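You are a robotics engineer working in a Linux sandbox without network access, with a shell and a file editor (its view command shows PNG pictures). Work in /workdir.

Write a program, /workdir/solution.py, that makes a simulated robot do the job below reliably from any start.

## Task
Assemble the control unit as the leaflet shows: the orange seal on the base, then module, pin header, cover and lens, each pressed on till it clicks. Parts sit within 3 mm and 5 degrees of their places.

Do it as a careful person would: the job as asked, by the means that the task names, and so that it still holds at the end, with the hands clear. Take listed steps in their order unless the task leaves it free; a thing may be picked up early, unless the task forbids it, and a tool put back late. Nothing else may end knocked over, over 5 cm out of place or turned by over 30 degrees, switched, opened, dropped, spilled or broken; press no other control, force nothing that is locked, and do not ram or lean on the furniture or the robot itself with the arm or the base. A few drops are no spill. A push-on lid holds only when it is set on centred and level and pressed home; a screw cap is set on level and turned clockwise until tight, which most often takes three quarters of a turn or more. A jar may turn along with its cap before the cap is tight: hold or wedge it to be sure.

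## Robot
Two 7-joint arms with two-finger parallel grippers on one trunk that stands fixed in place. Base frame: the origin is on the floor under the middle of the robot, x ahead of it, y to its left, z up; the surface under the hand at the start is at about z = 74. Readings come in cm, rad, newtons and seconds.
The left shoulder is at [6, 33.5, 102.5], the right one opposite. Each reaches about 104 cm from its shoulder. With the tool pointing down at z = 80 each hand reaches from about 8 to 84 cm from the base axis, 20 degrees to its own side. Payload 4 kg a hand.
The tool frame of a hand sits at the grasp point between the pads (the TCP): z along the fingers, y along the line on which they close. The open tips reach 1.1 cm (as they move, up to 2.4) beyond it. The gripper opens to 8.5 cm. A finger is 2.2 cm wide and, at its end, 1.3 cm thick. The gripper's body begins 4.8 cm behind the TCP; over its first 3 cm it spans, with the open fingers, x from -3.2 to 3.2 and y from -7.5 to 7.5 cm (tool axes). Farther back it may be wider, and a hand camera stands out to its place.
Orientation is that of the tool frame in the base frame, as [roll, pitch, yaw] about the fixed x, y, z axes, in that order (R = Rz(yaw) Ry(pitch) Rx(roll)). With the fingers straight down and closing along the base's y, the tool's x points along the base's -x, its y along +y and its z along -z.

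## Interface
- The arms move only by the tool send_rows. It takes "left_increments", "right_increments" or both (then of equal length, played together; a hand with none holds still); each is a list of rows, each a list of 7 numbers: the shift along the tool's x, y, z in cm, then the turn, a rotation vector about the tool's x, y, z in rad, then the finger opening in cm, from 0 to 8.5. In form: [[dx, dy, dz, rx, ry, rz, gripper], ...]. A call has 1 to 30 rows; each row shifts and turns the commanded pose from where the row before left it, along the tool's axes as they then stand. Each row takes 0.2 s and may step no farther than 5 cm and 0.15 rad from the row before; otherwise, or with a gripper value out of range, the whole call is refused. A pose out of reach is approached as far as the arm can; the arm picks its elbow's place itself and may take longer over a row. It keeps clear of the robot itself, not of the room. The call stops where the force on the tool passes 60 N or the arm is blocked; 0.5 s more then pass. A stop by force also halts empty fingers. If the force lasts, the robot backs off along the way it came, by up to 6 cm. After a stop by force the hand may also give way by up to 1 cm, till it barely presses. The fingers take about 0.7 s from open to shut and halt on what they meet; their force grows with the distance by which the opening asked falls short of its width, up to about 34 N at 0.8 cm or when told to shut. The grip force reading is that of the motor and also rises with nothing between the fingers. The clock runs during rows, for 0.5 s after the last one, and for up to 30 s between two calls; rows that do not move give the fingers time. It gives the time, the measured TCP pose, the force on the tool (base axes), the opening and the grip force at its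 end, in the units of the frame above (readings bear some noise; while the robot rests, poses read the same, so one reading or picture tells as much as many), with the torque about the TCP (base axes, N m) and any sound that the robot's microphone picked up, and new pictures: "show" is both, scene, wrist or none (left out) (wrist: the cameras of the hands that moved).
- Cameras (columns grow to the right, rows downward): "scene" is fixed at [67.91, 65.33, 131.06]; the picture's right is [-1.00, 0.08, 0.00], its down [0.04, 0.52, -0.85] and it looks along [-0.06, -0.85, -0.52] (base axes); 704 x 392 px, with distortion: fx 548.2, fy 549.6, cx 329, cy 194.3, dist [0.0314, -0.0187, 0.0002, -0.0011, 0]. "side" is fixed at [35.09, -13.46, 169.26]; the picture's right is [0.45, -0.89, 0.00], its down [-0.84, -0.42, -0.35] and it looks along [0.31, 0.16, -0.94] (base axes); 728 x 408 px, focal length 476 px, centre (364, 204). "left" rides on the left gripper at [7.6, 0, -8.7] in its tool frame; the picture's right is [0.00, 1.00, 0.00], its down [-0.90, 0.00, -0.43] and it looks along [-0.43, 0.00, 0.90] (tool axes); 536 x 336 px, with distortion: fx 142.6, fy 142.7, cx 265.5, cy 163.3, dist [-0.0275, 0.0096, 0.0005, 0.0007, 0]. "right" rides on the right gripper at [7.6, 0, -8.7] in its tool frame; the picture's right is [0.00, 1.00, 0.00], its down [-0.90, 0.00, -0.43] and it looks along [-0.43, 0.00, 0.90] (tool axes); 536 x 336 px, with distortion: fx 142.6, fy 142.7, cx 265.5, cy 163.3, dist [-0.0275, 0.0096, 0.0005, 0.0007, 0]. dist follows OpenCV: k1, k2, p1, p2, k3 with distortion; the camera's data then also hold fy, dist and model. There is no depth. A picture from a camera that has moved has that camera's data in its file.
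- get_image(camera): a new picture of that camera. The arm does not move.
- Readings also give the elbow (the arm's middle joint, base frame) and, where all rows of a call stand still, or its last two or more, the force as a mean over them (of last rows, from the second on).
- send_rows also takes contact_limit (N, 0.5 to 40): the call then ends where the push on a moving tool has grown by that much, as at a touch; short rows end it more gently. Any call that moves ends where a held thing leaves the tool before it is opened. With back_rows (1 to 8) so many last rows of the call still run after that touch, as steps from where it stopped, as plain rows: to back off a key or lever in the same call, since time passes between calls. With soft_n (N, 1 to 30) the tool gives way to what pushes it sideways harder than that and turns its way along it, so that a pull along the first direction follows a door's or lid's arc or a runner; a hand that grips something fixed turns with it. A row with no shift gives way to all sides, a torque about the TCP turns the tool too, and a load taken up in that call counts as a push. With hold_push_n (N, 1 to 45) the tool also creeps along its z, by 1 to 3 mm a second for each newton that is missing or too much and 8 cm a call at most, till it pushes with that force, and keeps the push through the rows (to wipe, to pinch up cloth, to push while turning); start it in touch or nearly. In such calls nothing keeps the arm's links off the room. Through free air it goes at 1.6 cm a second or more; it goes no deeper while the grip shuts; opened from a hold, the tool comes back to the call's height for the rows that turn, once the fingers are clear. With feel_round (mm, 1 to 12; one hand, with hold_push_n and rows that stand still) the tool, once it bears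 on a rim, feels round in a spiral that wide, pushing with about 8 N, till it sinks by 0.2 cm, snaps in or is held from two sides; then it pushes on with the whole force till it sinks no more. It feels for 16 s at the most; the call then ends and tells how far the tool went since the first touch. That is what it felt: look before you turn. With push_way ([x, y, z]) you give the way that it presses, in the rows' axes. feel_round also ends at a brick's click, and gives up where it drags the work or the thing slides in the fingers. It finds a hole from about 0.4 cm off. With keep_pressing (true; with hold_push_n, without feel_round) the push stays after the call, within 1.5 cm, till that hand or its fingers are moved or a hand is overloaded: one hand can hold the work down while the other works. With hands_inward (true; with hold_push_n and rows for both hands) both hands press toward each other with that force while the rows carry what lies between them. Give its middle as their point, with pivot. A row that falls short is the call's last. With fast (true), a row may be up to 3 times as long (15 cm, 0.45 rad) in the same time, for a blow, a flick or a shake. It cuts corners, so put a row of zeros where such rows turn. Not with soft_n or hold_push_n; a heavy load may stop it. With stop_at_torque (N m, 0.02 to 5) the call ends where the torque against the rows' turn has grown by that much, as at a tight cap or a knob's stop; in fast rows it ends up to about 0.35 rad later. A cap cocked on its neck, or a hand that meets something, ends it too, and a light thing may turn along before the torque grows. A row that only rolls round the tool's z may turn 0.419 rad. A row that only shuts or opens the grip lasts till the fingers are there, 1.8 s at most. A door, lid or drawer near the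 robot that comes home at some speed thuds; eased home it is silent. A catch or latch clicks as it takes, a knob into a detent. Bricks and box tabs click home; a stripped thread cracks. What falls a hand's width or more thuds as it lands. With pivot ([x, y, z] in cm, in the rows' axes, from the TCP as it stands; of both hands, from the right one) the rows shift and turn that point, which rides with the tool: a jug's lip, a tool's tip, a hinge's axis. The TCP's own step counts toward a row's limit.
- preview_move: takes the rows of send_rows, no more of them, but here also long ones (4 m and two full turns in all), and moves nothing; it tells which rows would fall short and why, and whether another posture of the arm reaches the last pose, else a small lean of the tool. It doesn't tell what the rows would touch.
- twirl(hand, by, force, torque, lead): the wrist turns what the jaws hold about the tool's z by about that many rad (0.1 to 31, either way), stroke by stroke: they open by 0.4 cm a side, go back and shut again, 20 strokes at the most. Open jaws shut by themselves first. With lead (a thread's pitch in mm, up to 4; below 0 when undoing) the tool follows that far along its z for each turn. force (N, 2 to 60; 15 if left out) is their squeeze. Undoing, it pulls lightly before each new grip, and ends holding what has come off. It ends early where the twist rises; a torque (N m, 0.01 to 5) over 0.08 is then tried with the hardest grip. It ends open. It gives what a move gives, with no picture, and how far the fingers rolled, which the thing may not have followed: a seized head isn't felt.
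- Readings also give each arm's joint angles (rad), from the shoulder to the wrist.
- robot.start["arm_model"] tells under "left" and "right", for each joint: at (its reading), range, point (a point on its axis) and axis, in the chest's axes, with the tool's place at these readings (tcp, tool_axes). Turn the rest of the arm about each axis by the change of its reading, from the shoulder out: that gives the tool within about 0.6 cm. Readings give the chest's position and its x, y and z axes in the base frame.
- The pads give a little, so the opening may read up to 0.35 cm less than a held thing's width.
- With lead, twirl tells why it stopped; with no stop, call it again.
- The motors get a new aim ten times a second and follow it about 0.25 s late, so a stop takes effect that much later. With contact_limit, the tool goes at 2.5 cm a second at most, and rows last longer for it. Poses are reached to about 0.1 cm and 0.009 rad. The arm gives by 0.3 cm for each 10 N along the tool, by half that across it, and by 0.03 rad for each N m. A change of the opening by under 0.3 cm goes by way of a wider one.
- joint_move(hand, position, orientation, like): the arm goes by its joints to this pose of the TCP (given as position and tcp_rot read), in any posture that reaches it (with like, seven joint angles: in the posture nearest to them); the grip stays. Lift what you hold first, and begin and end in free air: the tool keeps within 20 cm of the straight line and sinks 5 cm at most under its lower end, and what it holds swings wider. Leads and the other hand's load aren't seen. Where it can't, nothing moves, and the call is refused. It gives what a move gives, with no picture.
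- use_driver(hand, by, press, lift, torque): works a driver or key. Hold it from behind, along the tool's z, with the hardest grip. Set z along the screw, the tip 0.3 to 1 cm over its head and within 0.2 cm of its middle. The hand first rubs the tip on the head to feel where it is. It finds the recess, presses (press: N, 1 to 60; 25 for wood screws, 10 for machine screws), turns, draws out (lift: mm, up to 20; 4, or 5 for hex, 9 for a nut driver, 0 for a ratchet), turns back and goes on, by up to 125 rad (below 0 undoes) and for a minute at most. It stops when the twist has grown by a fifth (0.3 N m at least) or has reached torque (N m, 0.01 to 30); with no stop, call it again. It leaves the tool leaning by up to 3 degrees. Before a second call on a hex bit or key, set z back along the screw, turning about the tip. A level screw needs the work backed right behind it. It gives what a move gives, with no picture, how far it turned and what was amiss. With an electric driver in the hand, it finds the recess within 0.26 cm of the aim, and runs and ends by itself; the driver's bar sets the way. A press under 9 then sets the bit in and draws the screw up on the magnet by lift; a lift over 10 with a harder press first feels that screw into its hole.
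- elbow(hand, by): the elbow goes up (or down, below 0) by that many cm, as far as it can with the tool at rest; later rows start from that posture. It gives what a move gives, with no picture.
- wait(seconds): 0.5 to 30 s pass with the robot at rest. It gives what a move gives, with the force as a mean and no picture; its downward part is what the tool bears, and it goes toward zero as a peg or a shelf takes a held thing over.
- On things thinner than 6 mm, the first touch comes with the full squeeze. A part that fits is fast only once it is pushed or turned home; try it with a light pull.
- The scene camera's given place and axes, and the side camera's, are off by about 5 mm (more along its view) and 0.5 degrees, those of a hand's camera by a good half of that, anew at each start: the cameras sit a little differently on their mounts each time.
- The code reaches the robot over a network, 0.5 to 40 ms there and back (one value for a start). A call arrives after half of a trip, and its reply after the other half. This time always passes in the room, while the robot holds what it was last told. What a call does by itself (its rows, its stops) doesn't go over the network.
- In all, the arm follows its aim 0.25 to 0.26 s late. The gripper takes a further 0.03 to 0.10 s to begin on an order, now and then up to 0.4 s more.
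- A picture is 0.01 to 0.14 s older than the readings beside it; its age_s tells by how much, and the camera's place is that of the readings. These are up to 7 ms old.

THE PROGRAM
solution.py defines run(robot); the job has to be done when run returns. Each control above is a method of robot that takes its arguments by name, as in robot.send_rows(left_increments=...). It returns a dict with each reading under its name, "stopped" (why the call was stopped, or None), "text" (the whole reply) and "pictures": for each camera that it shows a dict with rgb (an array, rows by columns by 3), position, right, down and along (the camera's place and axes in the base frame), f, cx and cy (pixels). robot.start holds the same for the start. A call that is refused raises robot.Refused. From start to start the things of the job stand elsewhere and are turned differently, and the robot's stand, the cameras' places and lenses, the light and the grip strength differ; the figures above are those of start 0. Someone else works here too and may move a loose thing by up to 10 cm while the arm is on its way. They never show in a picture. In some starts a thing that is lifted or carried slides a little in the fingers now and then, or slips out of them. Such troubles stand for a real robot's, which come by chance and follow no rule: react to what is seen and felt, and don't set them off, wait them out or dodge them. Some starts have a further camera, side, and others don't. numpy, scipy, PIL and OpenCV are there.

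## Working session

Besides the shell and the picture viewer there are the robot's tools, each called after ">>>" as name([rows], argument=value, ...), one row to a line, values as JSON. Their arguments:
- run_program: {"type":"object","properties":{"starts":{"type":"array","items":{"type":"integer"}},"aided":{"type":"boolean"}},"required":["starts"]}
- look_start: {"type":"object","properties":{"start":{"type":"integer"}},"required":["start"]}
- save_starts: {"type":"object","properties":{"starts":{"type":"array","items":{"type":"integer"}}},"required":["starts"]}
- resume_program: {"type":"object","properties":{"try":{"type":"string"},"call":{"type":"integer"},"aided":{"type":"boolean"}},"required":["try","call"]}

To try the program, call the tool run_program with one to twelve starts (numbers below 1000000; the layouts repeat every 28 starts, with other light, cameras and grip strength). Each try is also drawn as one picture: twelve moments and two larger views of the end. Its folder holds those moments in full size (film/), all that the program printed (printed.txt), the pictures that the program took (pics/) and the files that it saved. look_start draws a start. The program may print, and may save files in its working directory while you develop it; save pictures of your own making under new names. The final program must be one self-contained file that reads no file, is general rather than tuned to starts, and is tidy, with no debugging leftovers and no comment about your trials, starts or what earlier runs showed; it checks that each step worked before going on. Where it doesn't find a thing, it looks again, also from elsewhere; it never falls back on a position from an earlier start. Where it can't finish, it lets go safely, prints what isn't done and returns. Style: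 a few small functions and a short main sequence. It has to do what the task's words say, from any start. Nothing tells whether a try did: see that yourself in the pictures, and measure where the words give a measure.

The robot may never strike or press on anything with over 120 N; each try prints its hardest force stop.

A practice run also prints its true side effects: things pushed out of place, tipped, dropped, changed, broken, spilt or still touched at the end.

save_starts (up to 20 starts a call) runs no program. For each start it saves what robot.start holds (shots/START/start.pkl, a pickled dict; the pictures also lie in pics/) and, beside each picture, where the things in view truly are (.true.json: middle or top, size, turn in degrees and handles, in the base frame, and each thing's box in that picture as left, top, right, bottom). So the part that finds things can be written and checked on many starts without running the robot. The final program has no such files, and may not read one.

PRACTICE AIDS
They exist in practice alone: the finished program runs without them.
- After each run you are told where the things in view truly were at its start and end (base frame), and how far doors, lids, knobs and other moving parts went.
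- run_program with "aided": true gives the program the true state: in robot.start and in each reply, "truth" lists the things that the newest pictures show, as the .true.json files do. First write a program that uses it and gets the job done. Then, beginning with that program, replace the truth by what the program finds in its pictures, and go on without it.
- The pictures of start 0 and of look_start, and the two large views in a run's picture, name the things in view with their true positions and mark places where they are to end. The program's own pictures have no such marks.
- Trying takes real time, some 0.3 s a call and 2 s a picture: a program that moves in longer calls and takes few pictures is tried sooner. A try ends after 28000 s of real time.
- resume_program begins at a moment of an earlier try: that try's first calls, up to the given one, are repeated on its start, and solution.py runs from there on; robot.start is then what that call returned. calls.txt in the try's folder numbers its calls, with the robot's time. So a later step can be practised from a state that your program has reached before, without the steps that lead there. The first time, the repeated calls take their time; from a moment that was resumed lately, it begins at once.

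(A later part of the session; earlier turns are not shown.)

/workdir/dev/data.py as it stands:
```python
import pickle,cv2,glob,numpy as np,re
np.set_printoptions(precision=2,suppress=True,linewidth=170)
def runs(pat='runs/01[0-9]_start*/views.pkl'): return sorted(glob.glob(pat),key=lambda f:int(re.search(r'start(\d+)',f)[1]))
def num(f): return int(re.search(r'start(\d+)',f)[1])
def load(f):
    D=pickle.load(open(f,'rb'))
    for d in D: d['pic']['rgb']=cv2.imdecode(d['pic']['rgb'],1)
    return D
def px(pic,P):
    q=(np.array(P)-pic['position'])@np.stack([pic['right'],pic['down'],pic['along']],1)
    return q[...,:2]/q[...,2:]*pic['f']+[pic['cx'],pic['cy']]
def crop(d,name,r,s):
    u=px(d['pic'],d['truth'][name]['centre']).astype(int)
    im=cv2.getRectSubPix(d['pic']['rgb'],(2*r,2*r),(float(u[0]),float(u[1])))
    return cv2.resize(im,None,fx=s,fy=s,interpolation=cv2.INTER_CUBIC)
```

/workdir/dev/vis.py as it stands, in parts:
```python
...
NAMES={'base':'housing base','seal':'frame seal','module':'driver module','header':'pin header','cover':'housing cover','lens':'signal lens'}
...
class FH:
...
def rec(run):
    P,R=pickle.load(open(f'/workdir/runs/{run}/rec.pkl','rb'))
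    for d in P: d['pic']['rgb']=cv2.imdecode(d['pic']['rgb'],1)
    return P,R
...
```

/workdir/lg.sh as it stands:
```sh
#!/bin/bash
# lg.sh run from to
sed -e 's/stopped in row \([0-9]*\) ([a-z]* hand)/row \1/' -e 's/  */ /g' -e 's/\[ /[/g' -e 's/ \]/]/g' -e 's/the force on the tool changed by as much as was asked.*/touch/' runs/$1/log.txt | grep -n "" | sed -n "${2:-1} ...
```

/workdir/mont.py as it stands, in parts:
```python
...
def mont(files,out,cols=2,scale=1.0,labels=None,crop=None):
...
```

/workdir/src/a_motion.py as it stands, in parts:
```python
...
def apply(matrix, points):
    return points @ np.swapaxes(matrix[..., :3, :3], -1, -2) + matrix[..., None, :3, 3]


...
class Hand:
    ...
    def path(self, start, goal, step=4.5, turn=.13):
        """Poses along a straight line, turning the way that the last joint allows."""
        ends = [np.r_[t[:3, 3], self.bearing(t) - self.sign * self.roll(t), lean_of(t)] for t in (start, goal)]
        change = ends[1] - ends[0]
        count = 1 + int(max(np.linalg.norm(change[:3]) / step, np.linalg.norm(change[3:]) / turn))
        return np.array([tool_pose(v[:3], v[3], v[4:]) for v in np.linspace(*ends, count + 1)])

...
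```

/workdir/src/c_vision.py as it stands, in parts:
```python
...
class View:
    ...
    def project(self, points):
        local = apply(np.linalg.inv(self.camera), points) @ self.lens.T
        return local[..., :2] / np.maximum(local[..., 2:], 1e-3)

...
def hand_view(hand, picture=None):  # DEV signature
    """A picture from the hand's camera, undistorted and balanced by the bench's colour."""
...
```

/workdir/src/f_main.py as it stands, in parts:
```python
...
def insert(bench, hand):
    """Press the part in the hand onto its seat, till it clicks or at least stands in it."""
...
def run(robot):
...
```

```bash
cd /workdir; for s in 1 3 9; do echo == $s; W=170 ./lg.sh 019_start$s | grep -E "SCENARIO|heard|unwound|pushed|^[0-9]+:\[|hardest" | cut -c1-130; done
```

```text
== 1
1: unwound [36.06 46.02 98.] time_s: 23.9
9:[-0.59, 0.136, -0.195, 1.944, 0.026, 1.066, 2.379]
10: unwound [36.01 -45.96 98.02] time_s: 36.3
18:[-0.864, 0.159, -0.515, 1.937, 0.089, 1.07, 2.313]
30: pushed [0.01 0.01 -0.05] 1.4 0 row 3: touch
40: > left 306s [57.19 -7.85 77.98] heard: snap
41: pushed [-0.06 0.01 0.02] 5.2 1 None
42:SCENARIO tilt module 5 1 [-7.6 4.7 14.3]
50: > left 375s [56.26 -10.98 78.62] heard: snap | row 6: touch
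51: pushed [-0.03 0.06 0.03] 0.2 2 row 6: touch
52:SCENARIO tilt header 5 1 [-6. 3.4 10.3]
60: > left 460s [57.26 -8.86 77.84] heard: snap | row 5: touch
61: pushed [0.02 0.02 -0.05] 2.6 3 row 5: touch
62:SCENARIO tilt cover 5 1 [-4.3 5. 12.6]
70: > right 525s [58.1 -7.61 80.33] heard: snap
71: pushed [0.07 -0.02 0.03] 3.6 1 None
72: > right 528s [57.96 -7.72 80.38] heard: pop
73:SCENARIO tilt lens 3 0 [-1.5 -2.3 6.9]
74: > right 528s [58.11 -7.61 80.35] heard: snap
== 3
1: unwound [35.99 45.93 98.03] time_s: 30.2
9:[-0.443, 0.124, -0.038, 1.955, 0.009, 1.063, 2.403]
10: unwound [36.02 -46.06 97.94] time_s: 47.5
18:[0.721, 0.625, 1.759, 1.981, -0.628, 1.349, -3.04]
30: pushed [0.04 0. -0.02] 1.1 0 row 3: touch
41: pushed [-0.02 0.02 -0.05] 0.6 0 row 4: touch
51: > left 428s [44.53 -24.13 77.95] heard: snap
52: pushed [0.04 -0.01 0.01] 5.4 1 None
53:SCENARIO tilt module 5 1 [-1.9 -1.2 12.]
61: > right 500s [48.44 -24.16 79.38] heard: snap
62: pushed [-0.01 -0.01 0.03] 3.7 1 None
63:SCENARIO tilt header 5 1 [0.1 0. 6.6]
71: > right 582s [45.6 -24.11 77.53] heard: snap
72: pushed [0.04 0.01 -0.03] 3.8 2 None
73:SCENARIO tilt cover 5 1 [-2.5 -1.6 12.]
88: > right 706s [44.67 -25.01 80.62] heard: snap
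89: pushed [0.04 -0.05 -0.15] 6.2 3 None
90:SCENARIO tilt lens 5 1 [1.6 1.2 7.8]
== 9
1: unwound [36.01 45.97 98.04] time_s: 24.0
9:[-1.065, 0.185, -0.749, 1.937, 0.14, 1.068, 2.253]
10: unwound [36.04 -45.98 97.98] time_s: 36.3
18:[-0.234, 0.12, 0.201, 1.962, -0.028, 1.061, 2.447]
84: pushed [0.06 0.04 -0.06] 0.7 0 row 3: touch
102: > right 778s [52.82 11.86 78.39] heard: snap
103: pushed [-0.05 0.04 -0.3] 4.6 1 None
104:SCENARIO tilt module 5 1 [3. 3.3 7.8]
112: > left 855s [54.84 8.18 78.37] heard: snap
113: pushed [0.04 0.01 0.07] 3.1 1 None
114:SCENARIO tilt header 5 1 [-9.3 -1.6 15.9]
122: > left 941s [53.24 11.23 77.89] heard: snap | row 3: touch
123: pushed [0.03 0.01 -0.04] 0.7 2 row 3: touch
124:SCENARIO tilt cover 5 1 [-3.7 2.8 15.]
142: > left 1117s [52.94 11.91 80.35] heard: snap | row 6: touch
143: pushed [0.1 0.09 0.] -1.3 3 row 6: touch
144:SCENARIO tilt lens 5 1 [-5.4 5.4 12.]
```

```bash
cd /workdir && W=200 ./lg.sh 019_start9 5 60 | cut -c1-190
```

```text
5:left_torque: [-0.01, -0.01, 0.02]
6:left_opening: 8.51
7:left_gripper_force: 0.0
8:left
9:[-1.065, 0.185, -0.749, 1.937, 0.14, 1.068, 2.253]
10: unwound [36.04 -45.98 97.98] time_s: 36.3
11:left_position: [36.01, 45.99, 98.03]
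12:left_tcp_rot: [-3.136, 0.0, -1.997]
13:left_ft_force: [-1.0, -0.5, 0.5]
14:left_torque: [0.04, -0.02, 0.02]
15:left_opening: 8.51
16:left_gripper_force: 0.0
17:left_
18:[-0.234, 0.12, 0.201, 1.962, -0.028, 1.061, 2.447]
19: > right 88s [62.71 -0.85 76.39] row 16: touch
20:felt right [62.75 -0.75 74.] 73.995 [-0.1 0.4 1.4] [0.17 -0.12 0.]
21:locate base l #9 at [52.96 10.56 74.74] yaw -59 tilt 0.1 share [0.81 0.82 0.72] | err [0.06 0.06 0.03] yaw 0 true tilt 0
22:locate base r #12 at [53. 10.47 74.75] yaw -58 tilt 0.0 share [0.61 0.67 0.71] | err [0.1 -0.03 0.04] yaw 1 true tilt 0
23:locate seal l #15 at [53.14 24.88 74.23] yaw 99 tilt 0.3 share [0.94 0.93 0.93] | err [0.04 0.08 0.03] yaw 0 true tilt 0
24:PLAN seal cost 0.36 left width 5.8 hold [-1.07 0. 1.99] lean 0/0 roll 1.2/0.6 direct True [210s real]
25:hover seal l #16 at [53.15 24.88 74.23] yaw 99 tilt 0.3 share [0.94 0.93 0.92 0.94] | err [0.05 0.08 0.03] yaw 0 true tilt 0
26: > left 182s [53.02 25.89 76.33] row 5: touch
27: > left 183s [53.05 25.9 76.36] row 1: touch
28: took 5.21 [0.08 -0.15 -0.4] [-0.5 -0.6 4.1] 1.0
29:SETBACK the fingers missed the seal
30:locate base l #19 at [52.97 10.56 74.75] yaw -58 tilt 0.0 share [0.79 0.81 0.74] | err [0.07 0.06 0.04] yaw 1 true tilt 0
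31:sits seal l #19 at [53.09 10.46 74.98] yaw -58 tilt 2.3 share [0. 0. 0.] | err [-0.01 -14.34 0.78] yaw 23 true tilt 0 | vs expected [0.15 0.04 0.33] [-2.2 0.4 0.]
32:locate seal l #22 at [53.14 24.87 74.23] yaw 99 tilt 0.4 share [0.92 0.93 0.94] | err [0.04 0.07 0.03] yaw 0 true tilt 0
33:PLAN seal cost 0.00 left width 5.8 hold [0. 0. 1.99] lean 0/0 roll 1.2/0.6 direct True [285s real]
34:hover seal l #23 at [53.15 24.87 74.23] yaw 99 tilt 0.2 share [0.93 0.93 0.94 0.95] | err [0.05 0.07 0.03] yaw 0 true tilt 0
35: > left 237s [53.22 24.91 76.42] row 4: touch
36:SETBACK something is in the way to the seal
37:locate base l #26 at [52.96 10.58 74.75] yaw -58 tilt 0.1 share [0.78 0.8 0.7] | err [0.06 0.08 0.04] yaw 1 true tilt 0
38:sits seal l #26 at [53.06 10.51 74.99] yaw -58 tilt 2.4 share [0. 0. 0.] | err [-0.04 -14.29 0.79] yaw 23 true tilt 0 | vs expected [0.11 0.04 0.34] [-2.4 -0.1 -0.]
39:locate seal l #29 at [53.16 24.87 74.26] yaw 99 tilt 0.2 share [0.92 0.92 0.94] | err [0.06 0.07 0.06] yaw 0 true tilt 0
40:PLAN seal cost 0.35 left width 5.8 hold [0. 0. 1.99] lean 0/0 roll -1.9/0.6 direct True [362s real]
41:hover seal l #30 at [53.15 24.88 74.25] yaw 100 tilt 0.2 share [0.92 0.92 0.93 0.94] | err [0.05 0.08 0.05] yaw 1 true tilt 0
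42: > left 297s [53.14 24.86 76.22] row 4: touch
43: > left 298s [53.18 24.83 76.17] row 1: touch
44: took 5.24 [-0.07 0.03 -0.43] [-1.5 0.8 5.6] 0.7
45:SETBACK the fingers missed the seal
46:locate base l #33 at [52.98 10.56 74.74] yaw -58 tilt 0.0 share [0.72 0.78 0.81] | err [0.08 0.06 0.03] yaw 1 true tilt 0
47:sits seal l #33 at [53.04 10.53 74.97] yaw -58 tilt 2.5 share [0. 0. 0.] | err [-0.16 -14.27 0.77] yaw 22 true tilt 0 | vs expected [0.06 0.03 0.31] [-2.5 -0.4 -0.]
48:locate seal l #36 at [53.24 24.88 74.26] yaw 100 tilt 0.4 share [0.94 0.93 0.93] | err [0.04 0.08 0.06] yaw -0 true tilt 0
49:PLAN seal cost 0.36 left width 5.8 hold [-1.07 0. 1.99] lean 0/0 roll 1.2/0.6 direct True [447s real]
50:hover seal l #37 at [53.24 24.89 74.25] yaw 100 tilt 0.3 share [0.94 0.93 0.92 0.94] | err [0.04 0.09 0.05] yaw -0 true tilt 0
51: > left 357s [53.4 23.75 76.15] row 5: touch
52: > left 358s [53.41 23.83 76.17] row 1: touch
53: took 5.29 [0.05 -0.01 -0.45] [-0.5 0.1 4.6] 1.5
54:SETBACK the fingers missed the seal
55:locate base l #40 at [52.98 10.56 74.75] yaw -59 tilt 0.1 share [0.82 0.8 0.73] | err [0.08 0.06 0.04] yaw 0 true tilt 0
56:sits seal l #40 at [53.04 10.53 74.97] yaw -58 tilt 2.4 share [0. 0. 0.] | err [-0.16 -14.27 0.77] yaw 22 true tilt 0 | vs expected [0.07 0.03 0.31] [-2.4 -0.2 0.2]
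57:locate seal l #43 at [53.26 24.9 74.24] yaw 100 tilt 0.2 share [0.92 0.92 0.94] | err [0.06 0.1 0.04] yaw -0 true tilt 0
58:PLAN seal cost 0.50 left width 5.8 hold [0. 0. 1.99] lean 0/0 roll 1.2/0.6 direct True [516s real]
59:hover seal l #44 at [53.27 24.9 74.24] yaw 100 tilt 0.2 share [0.92 0.92 0.94 0.94] | err [0.07 0.1 0.04] yaw -0 true tilt 0
60: > left 416s [53.29 24.96 76.32] row 5: touch
```

```bash
cd /workdir && sed -n 1,52p dev/vis.py; cat dev/remeasure.py; cat mont.py; W=200 ./lg.sh 019_start9 60 84 | cut -c1-150 | grep -v "locate base\|sits"
```

```text
import sys;sys.path.insert(0,'/workdir/dev');sys.path.insert(0,'/workdir')
from data import *
from mont import mont
import time
for _f in ('a_motion','b_models','c_vision'): exec(compile(open(f'/workdir/src/{_f}.py').read(),_f,'exec'))
NAMES={'base':'housing base','seal':'frame seal','module':'driver module','header':'pin header','cover':'housing cover','lens':'signal lens'}
HALF={'base':.74,'seal':.2,'module':.9,'header':1.77,'cover':1.48,'lens':.85}
class FH:
    def __init__(s): s.mount=np.eye(4);s.grip=WIDE
def views(f):
    D=load(f);H={'left':FH(),'right':FH()}
    for d in D:
        h=H[d['side']];h.tool=d['tool'];d['view']=hand_view(h,d['pic'])
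    return D,H
def true_pose(n,t):
    T=pose(t['centre'],np.radians(t['yaw'])*UP)
    if n=='module' and t['tilt']==8: T=T@pose(turn=(0,-np.radians(8),0))
    T=T@pose((0,0,-HALF[n]))
    if t['tilt']==0: T[2,3]=t['foot_top_z'][0]
    return T
def show(patch,place,s=4):
    im=cv2.resize(patch.view.rgb[patch.box].clip(0,255).astype(np.uint8),None,fx=s,fy=s,interpolation=cv2.INTER_CUBIC);o=im.copy()
    faces,_=patch.draw(place,2)
    for i in faces:
        for c in patch.model[i][3]:
            if np.ptp(c[:,2])==0: cv2.polylines(o,[np.int32(((patch.view.project(apply(place,c))-patch.low+.5)*s-.5)*16)],True,(255,255,0),1,cv2.LINE_AA,4)
    return np.vstack([im,o])

FLAT=[2,2,.005,.001,.001,.3]
def calib(D,H):
    out={}
    for side in H:
        ds=[d for d in D if d['tag']=='housing base' and d['side']==side]
        t=ds[-1]['truth']['housing base'];ds=[d for d in ds if d['truth']['housing base']['centre']==t['centre']]
        T=true_pose('base',t)
        if len(ds)<3 or max(np.linalg.norm(d['tool'][:2,3]-T[:2,3]) for d in ds)>12 or np.ptp([np.degrees(d['q'][6]) for d in ds])<100: H[side].ok=False;continue
        H[side].ok=True
        P,c=refine(MODELS['base'],[d['view'] for d in ds],T,FLAT,True,(3,2,1.3,1,1,1,1))
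        out[side]=(P,T,c,ds)
    return out

TURNS=dict(base=[(0,0,0)],seal=[(0,0,0)],module=[(0,-.14,0)],header=[(0,0,0),(0,np.pi/2,0),(np.pi/2,0,0)],cover=[(0,0,0)],lens=[(0,0,0),(0,np.pi/2,0)])

def rec(run):
    P,R=pickle.load(open(f'/workdir/runs/{run}/rec.pkl','rb'))
    for d in P: d['pic']['rgb']=cv2.imdecode(d['pic']['rgb'],1)
    return P,R
def rviews(P,r,mount=None):
    h=FH();h.mount=r['mount'] if mount is None else mount;h.balance=np.ones(3);vs=[]
    for d in P[r['last']+1-r['n']:r['last']+1]:
        h.tool=d['tool'];h.grip=d['grip'];vs.append(hand_view(h,d['pic']))
    return vs
import sys;sys.path.insert(0,'/workdir/dev')
from vis import *
exec(open('/workdir/src/d_bench.py').read())
np.set_printoptions(precision=2,suppress=True,linewidth=170);cv2.setNumThreads(1)
ims=[]
for a in sys.argv[1:]:
    run,k=a.split(':');P,R=rec(run);r=[r for r in R if r['last']==int(k) and r['tag']=='locate'][0]
    part=[p for p in PARTS if p.name==r['part']][0];vs=rviews(P,r);t=P[r['last']]['truth'][NAMES[part.name]]
    b=type('B',(),{})();b.height=r['height'];t0=time.time()
    place,sh=measure(b,part,[part.model],vs,np.array(t['centre'])+(.8,-.5,0),False)
    print(a,part.name,'old',r['shares'],'new',sh,'err',apply(place,HALF[part.name]*UP[None])[0]-t['centre'],'tilt %.1f'%np.degrees(np.arccos(place[2,2])),t['tilt'],'%.0fs'%(time.time()-t0))
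    ims+=[show(Patch(v,part.model,place,10),place,3) for v in vs]
mont(ims,'pics/m.png',6)
import sys
from PIL import Image, ImageDraw
def mont(files,out,cols=2,scale=1.0,labels=None,crop=None):
    ims=[Image.open(f).convert('RGB') if isinstance(f,str) else Image.fromarray(f) for f in files]
    if crop: ims=[i.crop(crop) for i in ims]
    ims=[i.resize((int(i.width*scale),int(i.height*scale)),Image.LANCZOS) for i in ims]
    w=max(i.width for i in ims);h=max(i.height for i in ims)
    rows=(len(ims)+cols-1)//cols
    M=Image.new('RGB',(w*cols,h*rows))
    for k,i in enumerate(ims):
        if labels: ImageDraw.Draw(i).text((3,3),str(labels[k]),fill=(255,255,0))
        M.paste(i,((k%cols)*w,(k//cols)*h))
    M.save(out)
60: > left 416s [53.29 24.96 76.32] row 5: touch
61: > left 417s [53.32 24.95 76.31] row 1: touch
62: took 5.25 [0.02 -0.1 -0.44] [-0.8 0.4 2.9] 0.5
63:SETBACK the fingers missed the seal
66:locate seal l #50 at [53.31 24.92 74.23] yaw 100 tilt 0.2 share [0.93 0.92 0.94] | err [0.01 0.12 0.03] yaw -0 true tilt 0
67:PLAN seal cost 0.65 left width 5.8 hold [-1.07 0. 1.99] lean 0/0 roll -1.9/0.6 direct True [590s real]
68:hover seal l #51 at [53.3 24.92 74.22] yaw 100 tilt 0.1 share [0.93 0.92 0.94 0.94] | err [0. 0.12 0.02] yaw -0 true tilt 0
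69: took 5.76 [0.02 0.02 -0.02] [0.1 1.2 -0.4] 18.4
71: truly off [-0.09 0.05] slid 0.16 tilt 4 yaw 0
72: > left 500s [53.77 9.78 77.34] row 4: the held thing left the tool
73:SETBACK the seal has slipped out of the fingers
74: moved frame seal [52.9, 10.6, 76.3] -> [53.5, 10.7, 75.0] 122.0 6
77:locate seal l #59 at [53.48 10.75 74.96] yaw 122 tilt 5.7 share [0.75 0.71 0.76] | err [-0.02 0.05 -0.04] yaw 0 true tilt 6
78:PLAN seal cost 0.86 left width 5.8 hold [-1.07 0. 1.99] lean 6/0 roll 0.6/0.5 direct True [702s real]
79:hover seal l #60 at [53.49 10.77 74.96] yaw 122 tilt 5.8 share [0.76 0.71 0.76 0.73] | err [-0.01 0.07 -0.04] yaw 0 true tilt 6
80: took 5.77 [-0. 0.05 0.] [-1.8 -0.2 0.9] 19.3
82: truly off [-0.03 0.14] slid 0.06 tilt 0 yaw 0
83: > left 584s [54.02 9.78 76.5] row 3: touch
84: pushed [0.06 0.04 -0.06] 0.7 0 row 3: touch
```

```bash
cd /workdir && cat > dev/pic.py <<'E'
# pic.py run:idx[:x0,y0,x1,y1] ...  -> pics/m.png (balanced pictures, enlarged)
import sys;sys.path.insert(0,'/workdir/dev')
from vis import *
ims=[];cache={}
for a in sys.argv[1:]:
    run,k,*c=a.split(':')
    if run not in cache: cache[run]=rec(run)
    P,R=cache[run];rgb=P[int(k)]['pic']['rgb']
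    x0,y0,x1,y1=map(int,c[0].split(',')) if c else (150,90,390,260)
    im=np.clip(rgb[y0:y1,x0:x1]*(140/np.median(rgb[...,1])),0,255).astype(np.uint8)
    ims.append(cv2.resize(im,None,fx=520/(x1-x0),fy=520/(x1-x0),interpolation=cv2.INTER_CUBIC))
mont(ims,'pics/m.png',min(3,len(ims)),labels=sys.argv[1:])
E
python3 dev/pic.py 019_start9:13 019_start9:14 019_start9:16
```

```text
(no output)
```

View /workdir/pics/m.png

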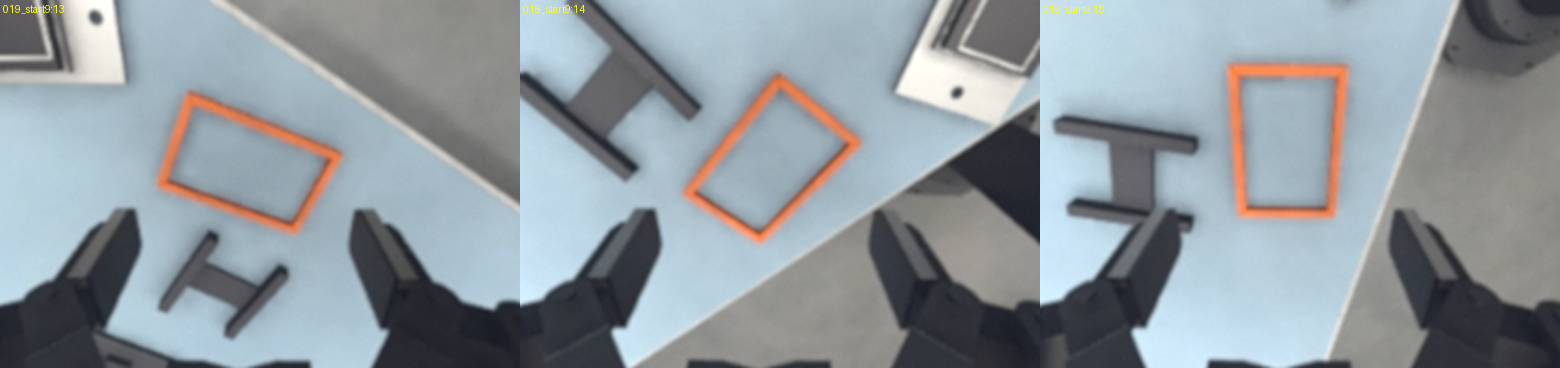

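```bash
cd /workdir && cat > dev/g.sh <<'E'
#!/bin/bash
# g.sh run first-pattern count : compact log from the first match on
W=175 ./lg.sh $1 1 3000 | grep -v "locate base" | sed -e 's/ at \[[^]]*\] yaw/ yaw/' -e 's/\[\([0-9]*\)s real\]//' -e 's/\([ [-]\)0\./\1./g' | awk -v p="$2" -v n=$3 '$0~p{f=1} f&&n-->0'
E
chmod +x dev/g.sh; for s in 14 11 7; do echo == $s; dev/g.sh 019_start$s "SCENARIO drop module" 16; done; echo == 15; dev/g.sh 019_start15 "SCENARIO drop header" 22
```

```text
== 14
29:SCENARIO drop module [65.21 -11.53 83.23]
30:SETBACK the module has slipped out of the fingers
31: moved driver module [74.3, -13.9, 74.8] -> [68.0, -6.8, 74.9] 57.0 180
33:sits module r #38 yaw 152 tilt 9.1 share [. . .] | err [-3.83 -6.1 .93] yaw 95 true tilt 180 | vs expected [.1 .07 -.15] [.3 -9.1 .9]
34:locate module r #41 yaw -121 tilt .5 share [.43 .42 .46] | err [-.78 -1.37 -.04] yaw -178 true tilt 180
35:PLAN module cost .00 right width 3.2 hold [. . 2.89] lean 0/0 roll .6/-.9 direct True 
36:hover module r #42 yaw -122 tilt 1.0 share [.43 .4 .45 .38] | err [-.76 -1.31 -.09] yaw -179 true tilt 180
37: took 3.18 [-.05 -.04 .02] [-.6 . -.3] 19.8
39: truly off [-1.58 -.16] slid .03 tilt 179 yaw -180
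40: > right 459s [64.14 -12.68 78.47] row 5: touch
41: pushed [-. -.12 -.51] 1.1 0 row 5: touch
43: truly off [-1.71 -.12] slid .11 tilt 179 yaw -180
44: > right 479s [64.18 -12.8 78.43] row 3: touch
45: pushed [.07 -.03 -.47] 1.2 0 row 3: touch
47: truly off [-1.63 -.08] slid .06 tilt 179 yaw -180
48: > right 496s [64.12 -12.84 78.46] row 4: touch
== 11
29:SCENARIO drop module [61.96 -9.73 83.23]
30:SETBACK the module has slipped out of the fingers
31: moved driver module [46.8, 29.6, 74.8] -> [63.8, -7.6, 74.9] -85.0 180
33:sits module l #35 yaw -173 tilt 12.4 share [. . .] | err [-1.89 11.25 .57] yaw -88 true tilt 180 | vs expected [.31 -.09 -.49] [-4.8 -11.5 1.3]
34:locate module r #38 yaw -85 tilt 17.1 share [.83 .7 .71] | err [-.17 .05 .59] yaw 0 true tilt 180
35:PLAN module cost .92 right width 4.6 hold [-. -.22 2.8] lean 11/6 roll 2.9/1.0 direct True 
36:hover module r #39 yaw -84 tilt 15.3 share [.76 .67 .71 .74] | err [-.19 .06 .56] yaw 1 true tilt 180
37: took 4.60 [-.01 .03 -.06] [.5 -1. .9] 14.7
39: truly off [.02 .32] slid .49 tilt 165 yaw -1
40: > right 420s [62.15 3.96 78.91] row 4: touch
41: pushed [-.12 .08 -.96] 1.0 0 row 4: touch
43: truly off [.01 .22] slid .41 tilt 171 yaw -1
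44: > right 438s [62.05 3.98 78.87] row 6: touch
45: pushed [-.07 -.01 -.93] .2 0 row 6: touch
47: truly off [.01 .22] slid .35 tilt 172 yaw -1
48: > right 456s [62.13 3.91 78.86] row 6: touch
== 7
28:SCENARIO drop module [70.85 16. 83.06]
29:SETBACK the module has slipped out of the fingers
30: moved driver module [49.3, 18.9, 74.8] -> [76.3, 15.4, 74.9] -58.0 180
32:sits module l #35 yaw -11 tilt 2.0 share [. . .] | err [-23.08 -6.76 .74] yaw 47 true tilt 180 | vs expected [-.02 -.03 -.34] [.6 1.9 -.1]
33:locate module l #38 yaw -175 tilt 119.3 share [.3 .37 .29] | err [-.25 .67 .01] yaw -117 true tilt 180
34:locate module l #41 yaw -58 tilt 1.4 share [.79 .79 .8] | err [-.06 .13 -.04] yaw -0 true tilt 180
35:PLAN module cost .41 left width 4.6 hold [-. -.82 2.8] lean 7/6 roll 2.3/1.2 direct True 
36:hover module l #42 yaw -58 tilt 1.3 share [.79 .79 .8 .79] | err [-.06 .13 -.03] yaw -0 true tilt 180
37: took 4.60 [-.06 -.04 -.07] [. .5 .3] 10.4
39: truly off [-.12 -.05] slid -.07 tilt 179 yaw 0
40: > left 417s [53.11 7.89 78.27] row 5: touch
41: pushed [.01 -.03 -.32] -.5 0 row 5: touch
43: truly off [-.03 -.03] slid -.15 tilt 179 yaw 0
44: > left 433s [53.2 7.91 78.27] row 6: touch
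45: pushed [-.02 -.08 -.31] .2 0 row 6: touch
46: moved driver module [53.3, 8.6, 77.4] -> [53.3, 8.6, 76.4] -11.0 180
== 15
83:SCENARIO drop header [63.15 12.62 84.47]
84:SETBACK the header has slipped out of the fingers
85: moved pin header [60.2, 30.6, 75.8] -> [66.3, 20.5, 75.4] -38.0 90
87:sits header r #110 yaw 136 tilt .4 share [. . .] | err [-10.83 -23.75 .73] yaw -6 true tilt 90 | vs expected [.12 .02 -.71] [-.1 -.4 .9]
88:locate header l #113 yaw -123 tilt 175.9 share [. . .] | err [-7.37 -11.77 -.01] yaw -85 true tilt 90
89:locate header l #116 yaw -37 tilt 89.6 share [.89 .92 .85] | err [.08 .02 -.03] yaw 1 true tilt 90
90:PLAN header cost 1.77 left width 1.4 hold [-. -1.22 4.49] lean 48/42 roll -1.6/1.4 direct True 
91:hover header l #117 yaw -37 tilt 90.0 share [.89 .92 .85 .89] | err [.07 .02 -.05] yaw 1 true tilt 90
92: took 1.41 [-. -.04 .04] [1.1 -.5 -.6] 13.1
93: > left 1063s [63.85 14.92 84.01] row 10: the held thing left the tool
94:SETBACK the header has slipped out of the fingers
95: moved pin header [66.3, 20.5, 75.4] -> [63.2, 16.9, 75.8] -41.0 180
97:sits header r #120 yaw 136 tilt .3 share [. . .] | err [-7.67 -20.13 .26] yaw -3 true tilt 180 | vs expected [.1 -.03 -.79] [-. -.3 .9]
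98:locate header l #123 yaw 176 tilt 88.1 share [. . .] | err [.24 -.61 .14] yaw 37 true tilt 180
99:locate header l #126 yaw 140 tilt 1.3 share [.7 .72 .74] | err [.06 -.04 -.33] yaw 1 true tilt 180
100:PLAN header cost .00 left width 1.4 hold [. . 4.37] lean 0/0 roll 2.0/1.7 direct True 
101:hover header l #127 yaw 139 tilt 1.2 share [.73 .71 .73 .71] | err [.07 -.01 -.32] yaw 0 true tilt 180
102: took 1.38 [-.01 .02 -.03] [.4 . .] 13.2
104: truly off [.06 -.07] slid -.00 tilt 179 yaw 1
105: > left 1178s [55.61 -3.27 79.89] row 3: touch
106: pushed [-.02 -.04 -.41] 1.5 1 row 3: touch
108: truly off [.06 -.07] slid -.00 tilt 180 yaw 1
```

```bash
cd /workdir && cat > dev/crop.py <<'E'
# crop.py run:idx:part ... -> pics/m.png, crops round the true place
import sys;sys.path.insert(0,'/workdir/dev')
from vis import *
ims=[];cache={};labels=[]
for a in sys.argv[1:]:
    run,ks,n,*r=a.split(':');r=float(r[0]) if r else 4
    if run not in cache: cache[run]=rec(run)
    P,R=cache[run]
    for k in ks.split(','):
        d=P[int(k)];h=FH();h.balance=np.ones(3);h.tool=d['tool'];h.grip=d['grip'];v=hand_view(h,d['pic']);t=d['truth'][NAMES[n]]
        c=np.array([t['centre']]);p=v.project(c)[0];w=r*v.lens[0,0]/apply(np.linalg.inv(v.camera),c)[0,2];s=150/w
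        ims.append(cv2.warpAffine(np.clip(v.rgb*1.3,0,255).astype(np.uint8),np.array([[s,0,150-s*p[0]],[0,s,150-s*p[1]]]),(300,300),flags=cv2.INTER_CUBIC));labels.append(f"{run[4:]} {k} t{t['tilt']}")
mont(ims,'pics/m.png',min(4,len(ims)),labels=labels)
E
python3 dev/crop.py 019_start14:39,40,41,42:module 019_start7:39,40,41,42:module 019_start15:124,125,126,127:header:3
```

```text
(no output)
```

View /workdir/pics/m.png

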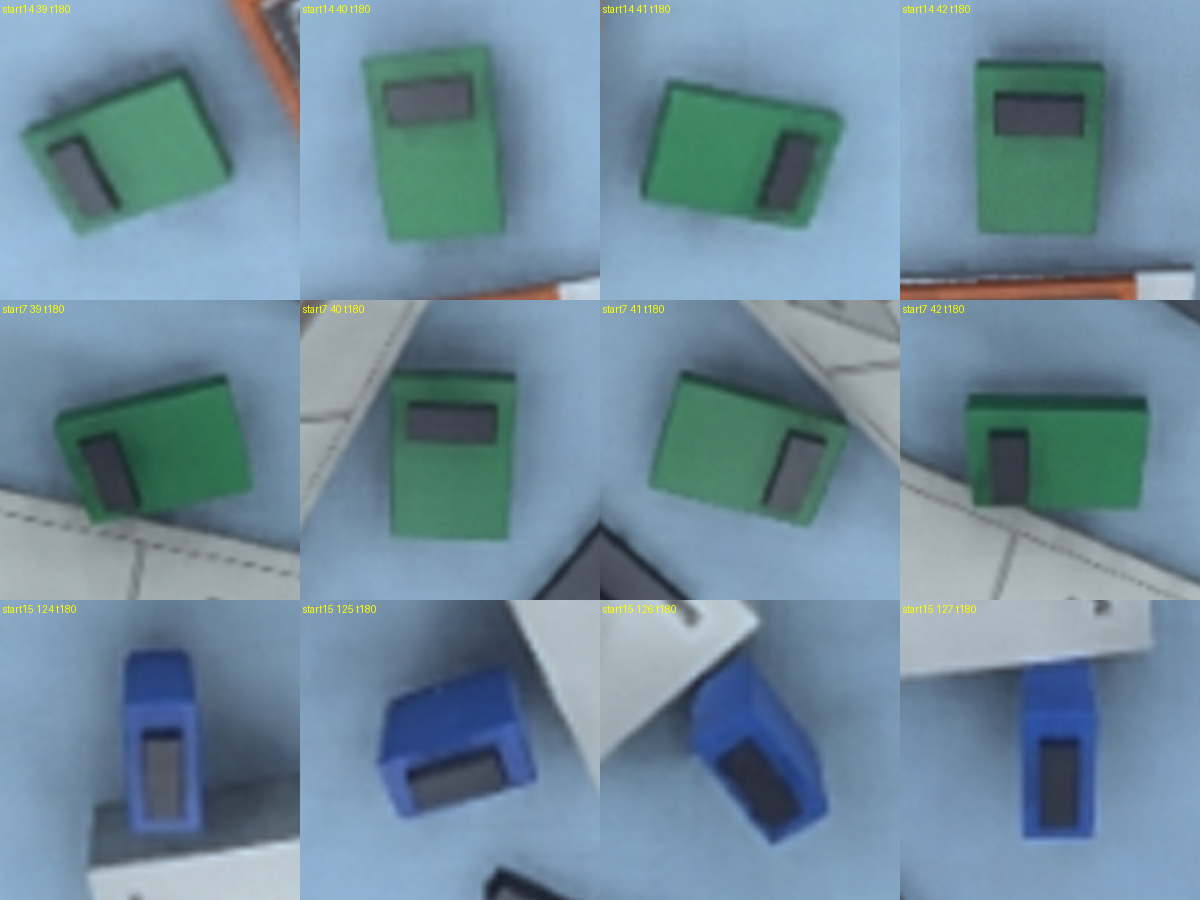

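```bash
cd /workdir && for s in 14 11 15; do W=175 ./lg.sh 019_start$s 1 3000 | grep "^[0-9]*:hover" | tail -3 | sed -e 's/ at \[[^]]*\] yaw/ yaw/' | cut -c1-130; done; echo == 7;  W=250 ./lg.sh 019_start7 1 3000 | grep -B12 -m1 "SETBACK the right hand does not" | grep -v "left_\|^[0-9]*:left" | cut -c1-250; echo == 10; dev/g.sh 019_start10 "SCENARIO drop cover|no hand can" 9;  W=250 ./lg.sh 019_start10 1 3000 | grep -B6 -m1 "no hand can" | cut -c1-220; echo == 8; dev/g.sh 019_start8 "PLAN cover" 8
```

```text
193:hover module r #360 yaw -29 tilt 178.6 share [0.54 0.7 0.65 0.] | err [0.08 0.02 -0.06] yaw 0 true tilt 180
201:hover module r #373 yaw -29 tilt 179.2 share [0.65 0.69 0.56 0.] | err [0.08 -0.02 -0.01] yaw 0 true tilt 180
207:hover module r #380 yaw -28 tilt 7.5 share [0.49 0.61 0.65 0.67] | err [0.01 0.01 -0.26] yaw 1 true tilt 180
841:hover module l #358 yaw -174 tilt 177.0 share [0.6 0.48 0.73 0.] | err [-0.1 -0.03 0.07] yaw -0 true tilt 180
879:hover module l #371 yaw -174 tilt 176.7 share [0.6 0.5 0.73 0.] | err [-0.1 0.01 0.06] yaw 0 true tilt 180
917:hover module l #384 yaw -174 tilt 176.9 share [0.6 0.5 0.71 0.] | err [-0.09 -0.03 0.05] yaw -0 true tilt 180
249:hover header r #352 yaw 136 tilt 176.6 share [0.68 0.71 0.71 0.] | err [0.14 -0.02 -0.14] yaw -0 true tilt 180
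255:hover header r #365 yaw -44 tilt 177.1 share [0.65 0.69 0.73 0.] | err [0.11 -0.04 -0.16] yaw 0 true tilt 180
261:hover header r #378 yaw 136 tilt 176.6 share [0.67 0.7 0.74 0.04] | err [0.13 -0.02 -0.13] yaw -0 true tilt 180
== 7
369: pushed [0.06 0. -0.71] 1.6 0 row 3: touch
370:SETBACK the module does not go home
371: > left 3041s [53.87 -0.52 77.46] row 2: touch
372: pushed [0.11 -0. -0.61] 0.4 0 row 2: touch
373: moved driver module [53.4, 8.6, 77.0] -> [54.1, -0.6, 74.9] -11.0 180
374:locate base l #291 at [54.44 8.44 74.74] yaw -11 tilt 0.1 share [0.67 0.63 0.64] | err [-0.06 0.04 0.03] yaw -0 true tilt 0
375:sits module l #291 at [53.27 8.63 75.62] yaw -12 tilt 2.1 share [0. 0. 0.] | err [-0.84 9.23 0.71] yaw -1 true tilt 180 | vs expected [-0.03 -0.03 -0.36] [0.6 2. -0.2]
376: > right 3078s [52.42 -4.04 83.23] right hand out of reach, approached as far as the arm can: row 13 (row 13: joint 1 at its end (1 is at the shoulder); short by 4.0 cm and 0.07 rad)
377: > right 3079s [52.47 -4. 83.12] right hand out of reach, approached as far as the arm can: row 2 (row 2: joint 1 at its end (1 is at the shoulder); short by 3.9 cm and 0.07 rad)
378: > right 3080s [52.74 -4.05 86.88] right hand out of reach, approached as far as the arm can: row 3 (row 3: joint 1 at its end (1 is at the shoulder); short by 1.8 cm and 0.017 rad)
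379: > right 3081s [52.82 -4.11 86.76] right hand out of reach, approached as far as the arm can: row 2 (row 2: joint 1 at its end (1 is at the shoulder); short by 3.0 cm and 0.035 rad)
380: > right 3082s [52.8 -4.11 86.66] right hand out of reach, approached as far as the arm can: row 2 (row 2: joint 1 at its end (1 is at the shoulder); short by 3.0 cm and 0.035 rad)
381:SETBACK the right hand does not get to [54. -0. 82.]
== 10
84:SETBACK no hand can take the cover as it lies
86:sits cover r #75 yaw 167 tilt 5.3 share [. . .] | err [15.38 27.27 -.17] yaw -4 true tilt 0 | vs expected [-.1 .14 -1.02] [4.9 1.9 .2]
87:locate cover r #78 yaw 171 tilt .3 share [.81 .75 .88] | err [-.01 .11 -.02] yaw -0 true tilt 0
88:PLAN cover cost .19 right width 5.5 hold [. . 2.6] lean 0/0 roll -.3/-.7 direct True 
89:hover cover r #79 yaw 171 tilt .4 share [.81 .75 .89 .83] | err [-. .11 -.03] yaw -0 true tilt 0
90: took 5.53 [-.01 -.01 -.03] [.7 .5 1.] 11.6
91:SCENARIO drop cover [65.61 -1.23 83.07]
92:SETBACK the cover has slipped out of the fingers
93: moved housing cover [50.9, -28.2, 75.5] -> [65.9, -2.2, 77.3] 155.0 24
78: preview right right hand would fall short: row 2, 3, 4, 5, 6, 7, 8, 9, 10, 11, 12 (row 2: joint 4 at its end (1 is at the shoulder); short by 3.6 cm and 0.419 rad; another posture of the arm reaches the last pose)
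79: preview right right hand would fall short: row 2, 3, 4, 5, 6, 7, 8, 9, 10, 11, 12 (row 2: joint 4 at its end (1 is at the shoulder); short by 3.8 cm and 0.471 rad; another posture of the arm reaches the last pose)
80: preview right right hand would fall short: row 2, 3, 4, 5, 6, 7, 8, 9, 10, 11 (row 2: joint 4 at its end (1 is at the shoulder); short by 5.8 cm and 0.611 rad; another posture of the arm reaches the last pose)
81: preview right right hand would fall short: row 2, 3, 4, 5, 6, 7, 8, 9, 10, 11 (row 2: joint 4 at its end (1 is at the shoulder); short by 5.7 cm and 0.559 rad; another posture of the arm reaches the last pose)
82: preview right right hand would fall short: row 2, 3, 4, 5, 6, 7, 8, 9, 10, 11, 12 (row 2: joint 4 at its end (1 is at the shoulder); short by 3.7 cm and 0.419 rad; another posture of the arm reaches the last pose)
83: preview right right hand would fall short: row 2, 3, 4, 5, 6, 7, 8, 9, 10, 11 (row 2: joint 4 at its end (1 is at the shoulder); short by 5.8 cm and 0.611 rad; another posture of the arm reaches the last pose)
84:SETBACK no hand can take the cover as it lies
== 8
60:PLAN cover cost 1.29 right width 5.5 hold [. . 2.6] lean 0/0 roll -2.2/0.0 direct True 
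61:hover cover r #67 yaw -99 tilt .6 share [.88 .9 .83 .88] | err [-.12 -.03 -.02] yaw -0 true tilt 0
62: took 5.49 [-.02 .04 -.08] [-.8 .1 -.4] 20.9
63:SCENARIO drop cover [55.89 -26.36 82.91]
64: > right 635s [55.92 -26.35 82.95] heard: thud
65:SETBACK the cover has slipped out of the fingers
66: moved housing cover [67.5, -5.4, 75.5] -> [38.9, -41.0, 1.5] 39.0 177
68:sits cover r #70 yaw 10 tilt 5.3 share [. . .] | err [19.75 16.4 73.94] yaw -29 true tilt 177 | vs expected [.01 .14 -.92] [5.3 .4 -.1]
```

```bash
cd /workdir && cat > /tmp/t.py <<'E'
import pickle,numpy as np,glob
np.set_printoptions(precision=2,suppress=True,linewidth=170)
for f in sorted(glob.glob('/workdir/runs/01[69]*/rec.pkl')):
    P=pickle.load(open(f,'rb'))[0];o=f.split('/')[3]
    for side in ('left','right'):
        q=np.array([p['q'] for p in P if p['side']==side]);o+=' | q1 %.1f..%.1f q2 %.1f q5 %.1f..%.1f q6 %.1f'%(q[:,0].min(),q[:,0].max(),q[:,1].min(),q[:,4].min(),q[:,4].max(),q[:,5].min())
    print(o)
P=pickle.load(open('/workdir/runs/019_start10/rec.pkl','rb'))[0]
for k in range(62,80): print(k,P[k]['side'][0],P[k]['tool'][:3,3].round(),P[k]['q'])
P=pickle.load(open('/workdir/runs/019_start7/rec.pkl','rb'))[0]
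print(np.array([p['q'][0] for p in P if p['side']=='right']))
E
python3 /tmp/t.py
```

```text
016_start0 | q1 -0.0..0.8 q2 0.7 q5 -0.3..0.8 q6 0.9 | q1 -0.2..0.6 q2 0.7 q5 -0.2..0.9 q6 0.8
016_start1 | q1 0.0..1.0 q2 0.6 q5 -0.7..0.4 q6 0.8 | q1 -0.2..0.9 q2 0.7 q5 -0.4..0.8 q6 0.8
016_start13 | q1 -0.1..0.8 q2 0.7 q5 -0.3..0.7 q6 0.8 | q1 -0.3..0.6 q2 0.7 q5 -0.4..1.1 q6 0.4
016_start2 | q1 -0.0..1.1 q2 0.6 q5 -0.8..0.4 q6 0.8 | q1 -0.3..1.2 q2 0.7 q5 -0.2..1.1 q6 -1.6
016_start24 | q1 -0.4..0.8 q2 0.6 q5 -0.3..0.8 q6 0.7 | q1 -0.2..0.8 q2 0.7 q5 -0.4..1.0 q6 0.5
016_start26 | q1 -0.1..0.9 q2 0.6 q5 -0.8..0.2 q6 1.0 | q1 -0.5..0.4 q2 0.8 q5 0.2..1.2 q6 0.9
016_start3 | q1 -0.3..1.0 q2 0.6 q5 -0.4..0.8 q6 0.6 | q1 0.2..1.2 q2 0.6 q5 -1.0..0.1 q6 0.6
016_start5 | q1 0.1..1.1 q2 0.6 q5 -0.7..0.2 q6 0.8 | q1 0.2..1.4 q2 0.5 q5 -1.2..0.1 q6 0.8
016_start6 | q1 -0.1..0.8 q2 0.7 q5 -0.4..0.9 q6 0.8 | q1 0.0..1.1 q2 0.7 q5 -0.9..0.3 q6 0.8
016_start8 | q1 -0.2..0.9 q2 0.6 q5 -0.9..0.8 q6 0.9 | q1 -0.4..0.8 q2 0.6 q5 -0.7..1.3 q6 0.9
016_start9 | q1 -0.2..0.9 q2 0.6 q5 -0.8..0.7 q6 0.3 | q1 0.2..0.9 q2 0.6 q5 -0.5..0.4 q6 1.0
019_start1 | q1 -0.1..0.8 q2 0.7 q5 -0.4..0.7 q6 0.8 | q1 -0.1..0.8 q2 0.7 q5 -0.4..0.6 q6 0.9
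019_start10 | q1 -0.3..1.0 q2 0.6 q5 -1.4..0.3 q6 -0.2 | q1 -0.6..0.6 q2 0.7 q5 -0.2..1.4 q6 0.8
019_start11 | q1 -0.7..1.1 q2 0.6 q5 -1.9..1.9 q6 0.6 | q1 -0.2..0.9 q2 0.6 q5 -0.9..0.8 q6 0.9
019_start12 | q1 -0.5..0.6 q2 0.7 q5 -0.2..1.3 q6 0.5 | q1 -0.7..0.8 q2 0.8 q5 -0.2..1.6 q6 0.6
019_start14 | q1 0.0..0.9 q2 0.6 q5 -0.9..0.3 q6 0.8 | q1 -0.3..1.1 q2 0.6 q5 -2.0..0.0 q6 1.0
019_start15 | q1 -0.1..1.3 q2 0.6 q5 -0.9..0.5 q6 0.6 | q1 -0.7..1.7 q2 0.6 q5 -1.3..1.4 q6 -0.8
019_start3 | q1 -0.3..1.0 q2 0.6 q5 -0.4..0.9 q6 0.6 | q1 -0.4..1.2 q2 0.6 q5 -1.5..-0.1 q6 0.6
019_start7 | q1 -0.4..1.1 q2 0.6 q5 -1.2..0.9 q6 0.7 | q1 -0.2..3.1 q2 -1.2 q5 -0.3..1.7 q6 1.0
019_start8 | q1 -0.2..1.0 q2 0.6 q5 -0.7..0.8 q6 0.9 | q1 -0.3..0.8 q2 0.6 q5 -0.8..0.8 q6 0.6
019_start9 | q1 -0.1..0.9 q2 0.6 q5 -0.8..0.7 q6 0.3 | q1 0.2..1.0 q2 0.6 q5 -0.6..0.5 q6 1.0
62 l [72. -1. 86.] [0.538, 1.143, 0.314, 0.559, -0.314, 1.318, 2.864]
63 l [62.  0. 80.] [0.949, 0.867, 0.447, 1.834, -0.026, -0.166, 2.653]
64 r [ 56. -24.  82.] [-0.469, 1.384, -1.614, 1.583, 1.386, 1.613, 1.456]
65 r [ 56. -25.  82.] [-0.471, 1.267, -1.457, 1.573, 1.26, 1.464, -0.339]
66 r [ 56. -24.  82.] [-0.438, 1.105, -1.23, 1.583, 1.086, 1.262, -2.103]
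67 l [57. 18. 94.] [0.339, 0.618, 0.093, 1.356, -0.051, 1.178, 2.655]
68 l [66. 10. 94.] [0.592, 0.958, 0.696, 0.785, -0.555, 1.539, -0.119]
69 l [62.  9. 94.] [0.791, 0.927, 0.981, 1.019, -0.726, 1.501, -1.405]
70 r [ 57. -18.  94.] [-0.286, 1.201, -1.672, 1.318, 1.225, 1.759, 1.817]
71 r [ 66. -10.  94.] [0.059, 1.122, -1.215, 0.752, 1.016, 1.672, -0.757]
72 r [62. -9. 94.] [0.038, 0.998, -1.042, 0.967, 0.813, 1.525, -2.229]
73 r [66. -1. 81.] [0.213, 1.401, -1.435, 0.672, 1.358, 1.623, 2.012]
74 r [66. -1. 81.] [0.216, 1.382, -1.353, 0.679, 1.279, 1.583, 0.169]
75 r [66. -1. 81.] [0.215, 1.344, -1.237, 0.698, 1.175, 1.534, -1.674]
76 r [ 51. -28.  82.] [-0.579, 1.11, -1.318, 1.772, 1.145, 1.264, -2.243]
77 r [ 51. -28.  82.] [-0.609, 1.288, -1.539, 1.78, 1.302, 1.484, -0.492]
78 r [ 51. -28.  82.] [-0.6, 1.422, -1.686, 1.784, 1.403, 1.646, 1.325]
79 r [ 51. -28.  81.] [-0.602, 1.25, -1.454, 1.78, 1.272, 1.398, -1.293]
[-0.01  0.41  0.6   0.35  0.47  0.61  0.78 -0.19  0.29  0.41  0.66  0.5   0.39  1.39  2.81  3.06  3.06  2.79  3.06  3.06  2.79  3.06  3.06  2.79  3.06  3.06  2.79  3.06
  3.06  2.79  3.06  3.06  2.79  3.06  3.06  2.79  3.06  3.06  2.79  3.06  3.06  2.79  3.06  3.06  2.79  3.06  3.06  2.79  3.06  3.06  2.79  3.06  3.06]
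```

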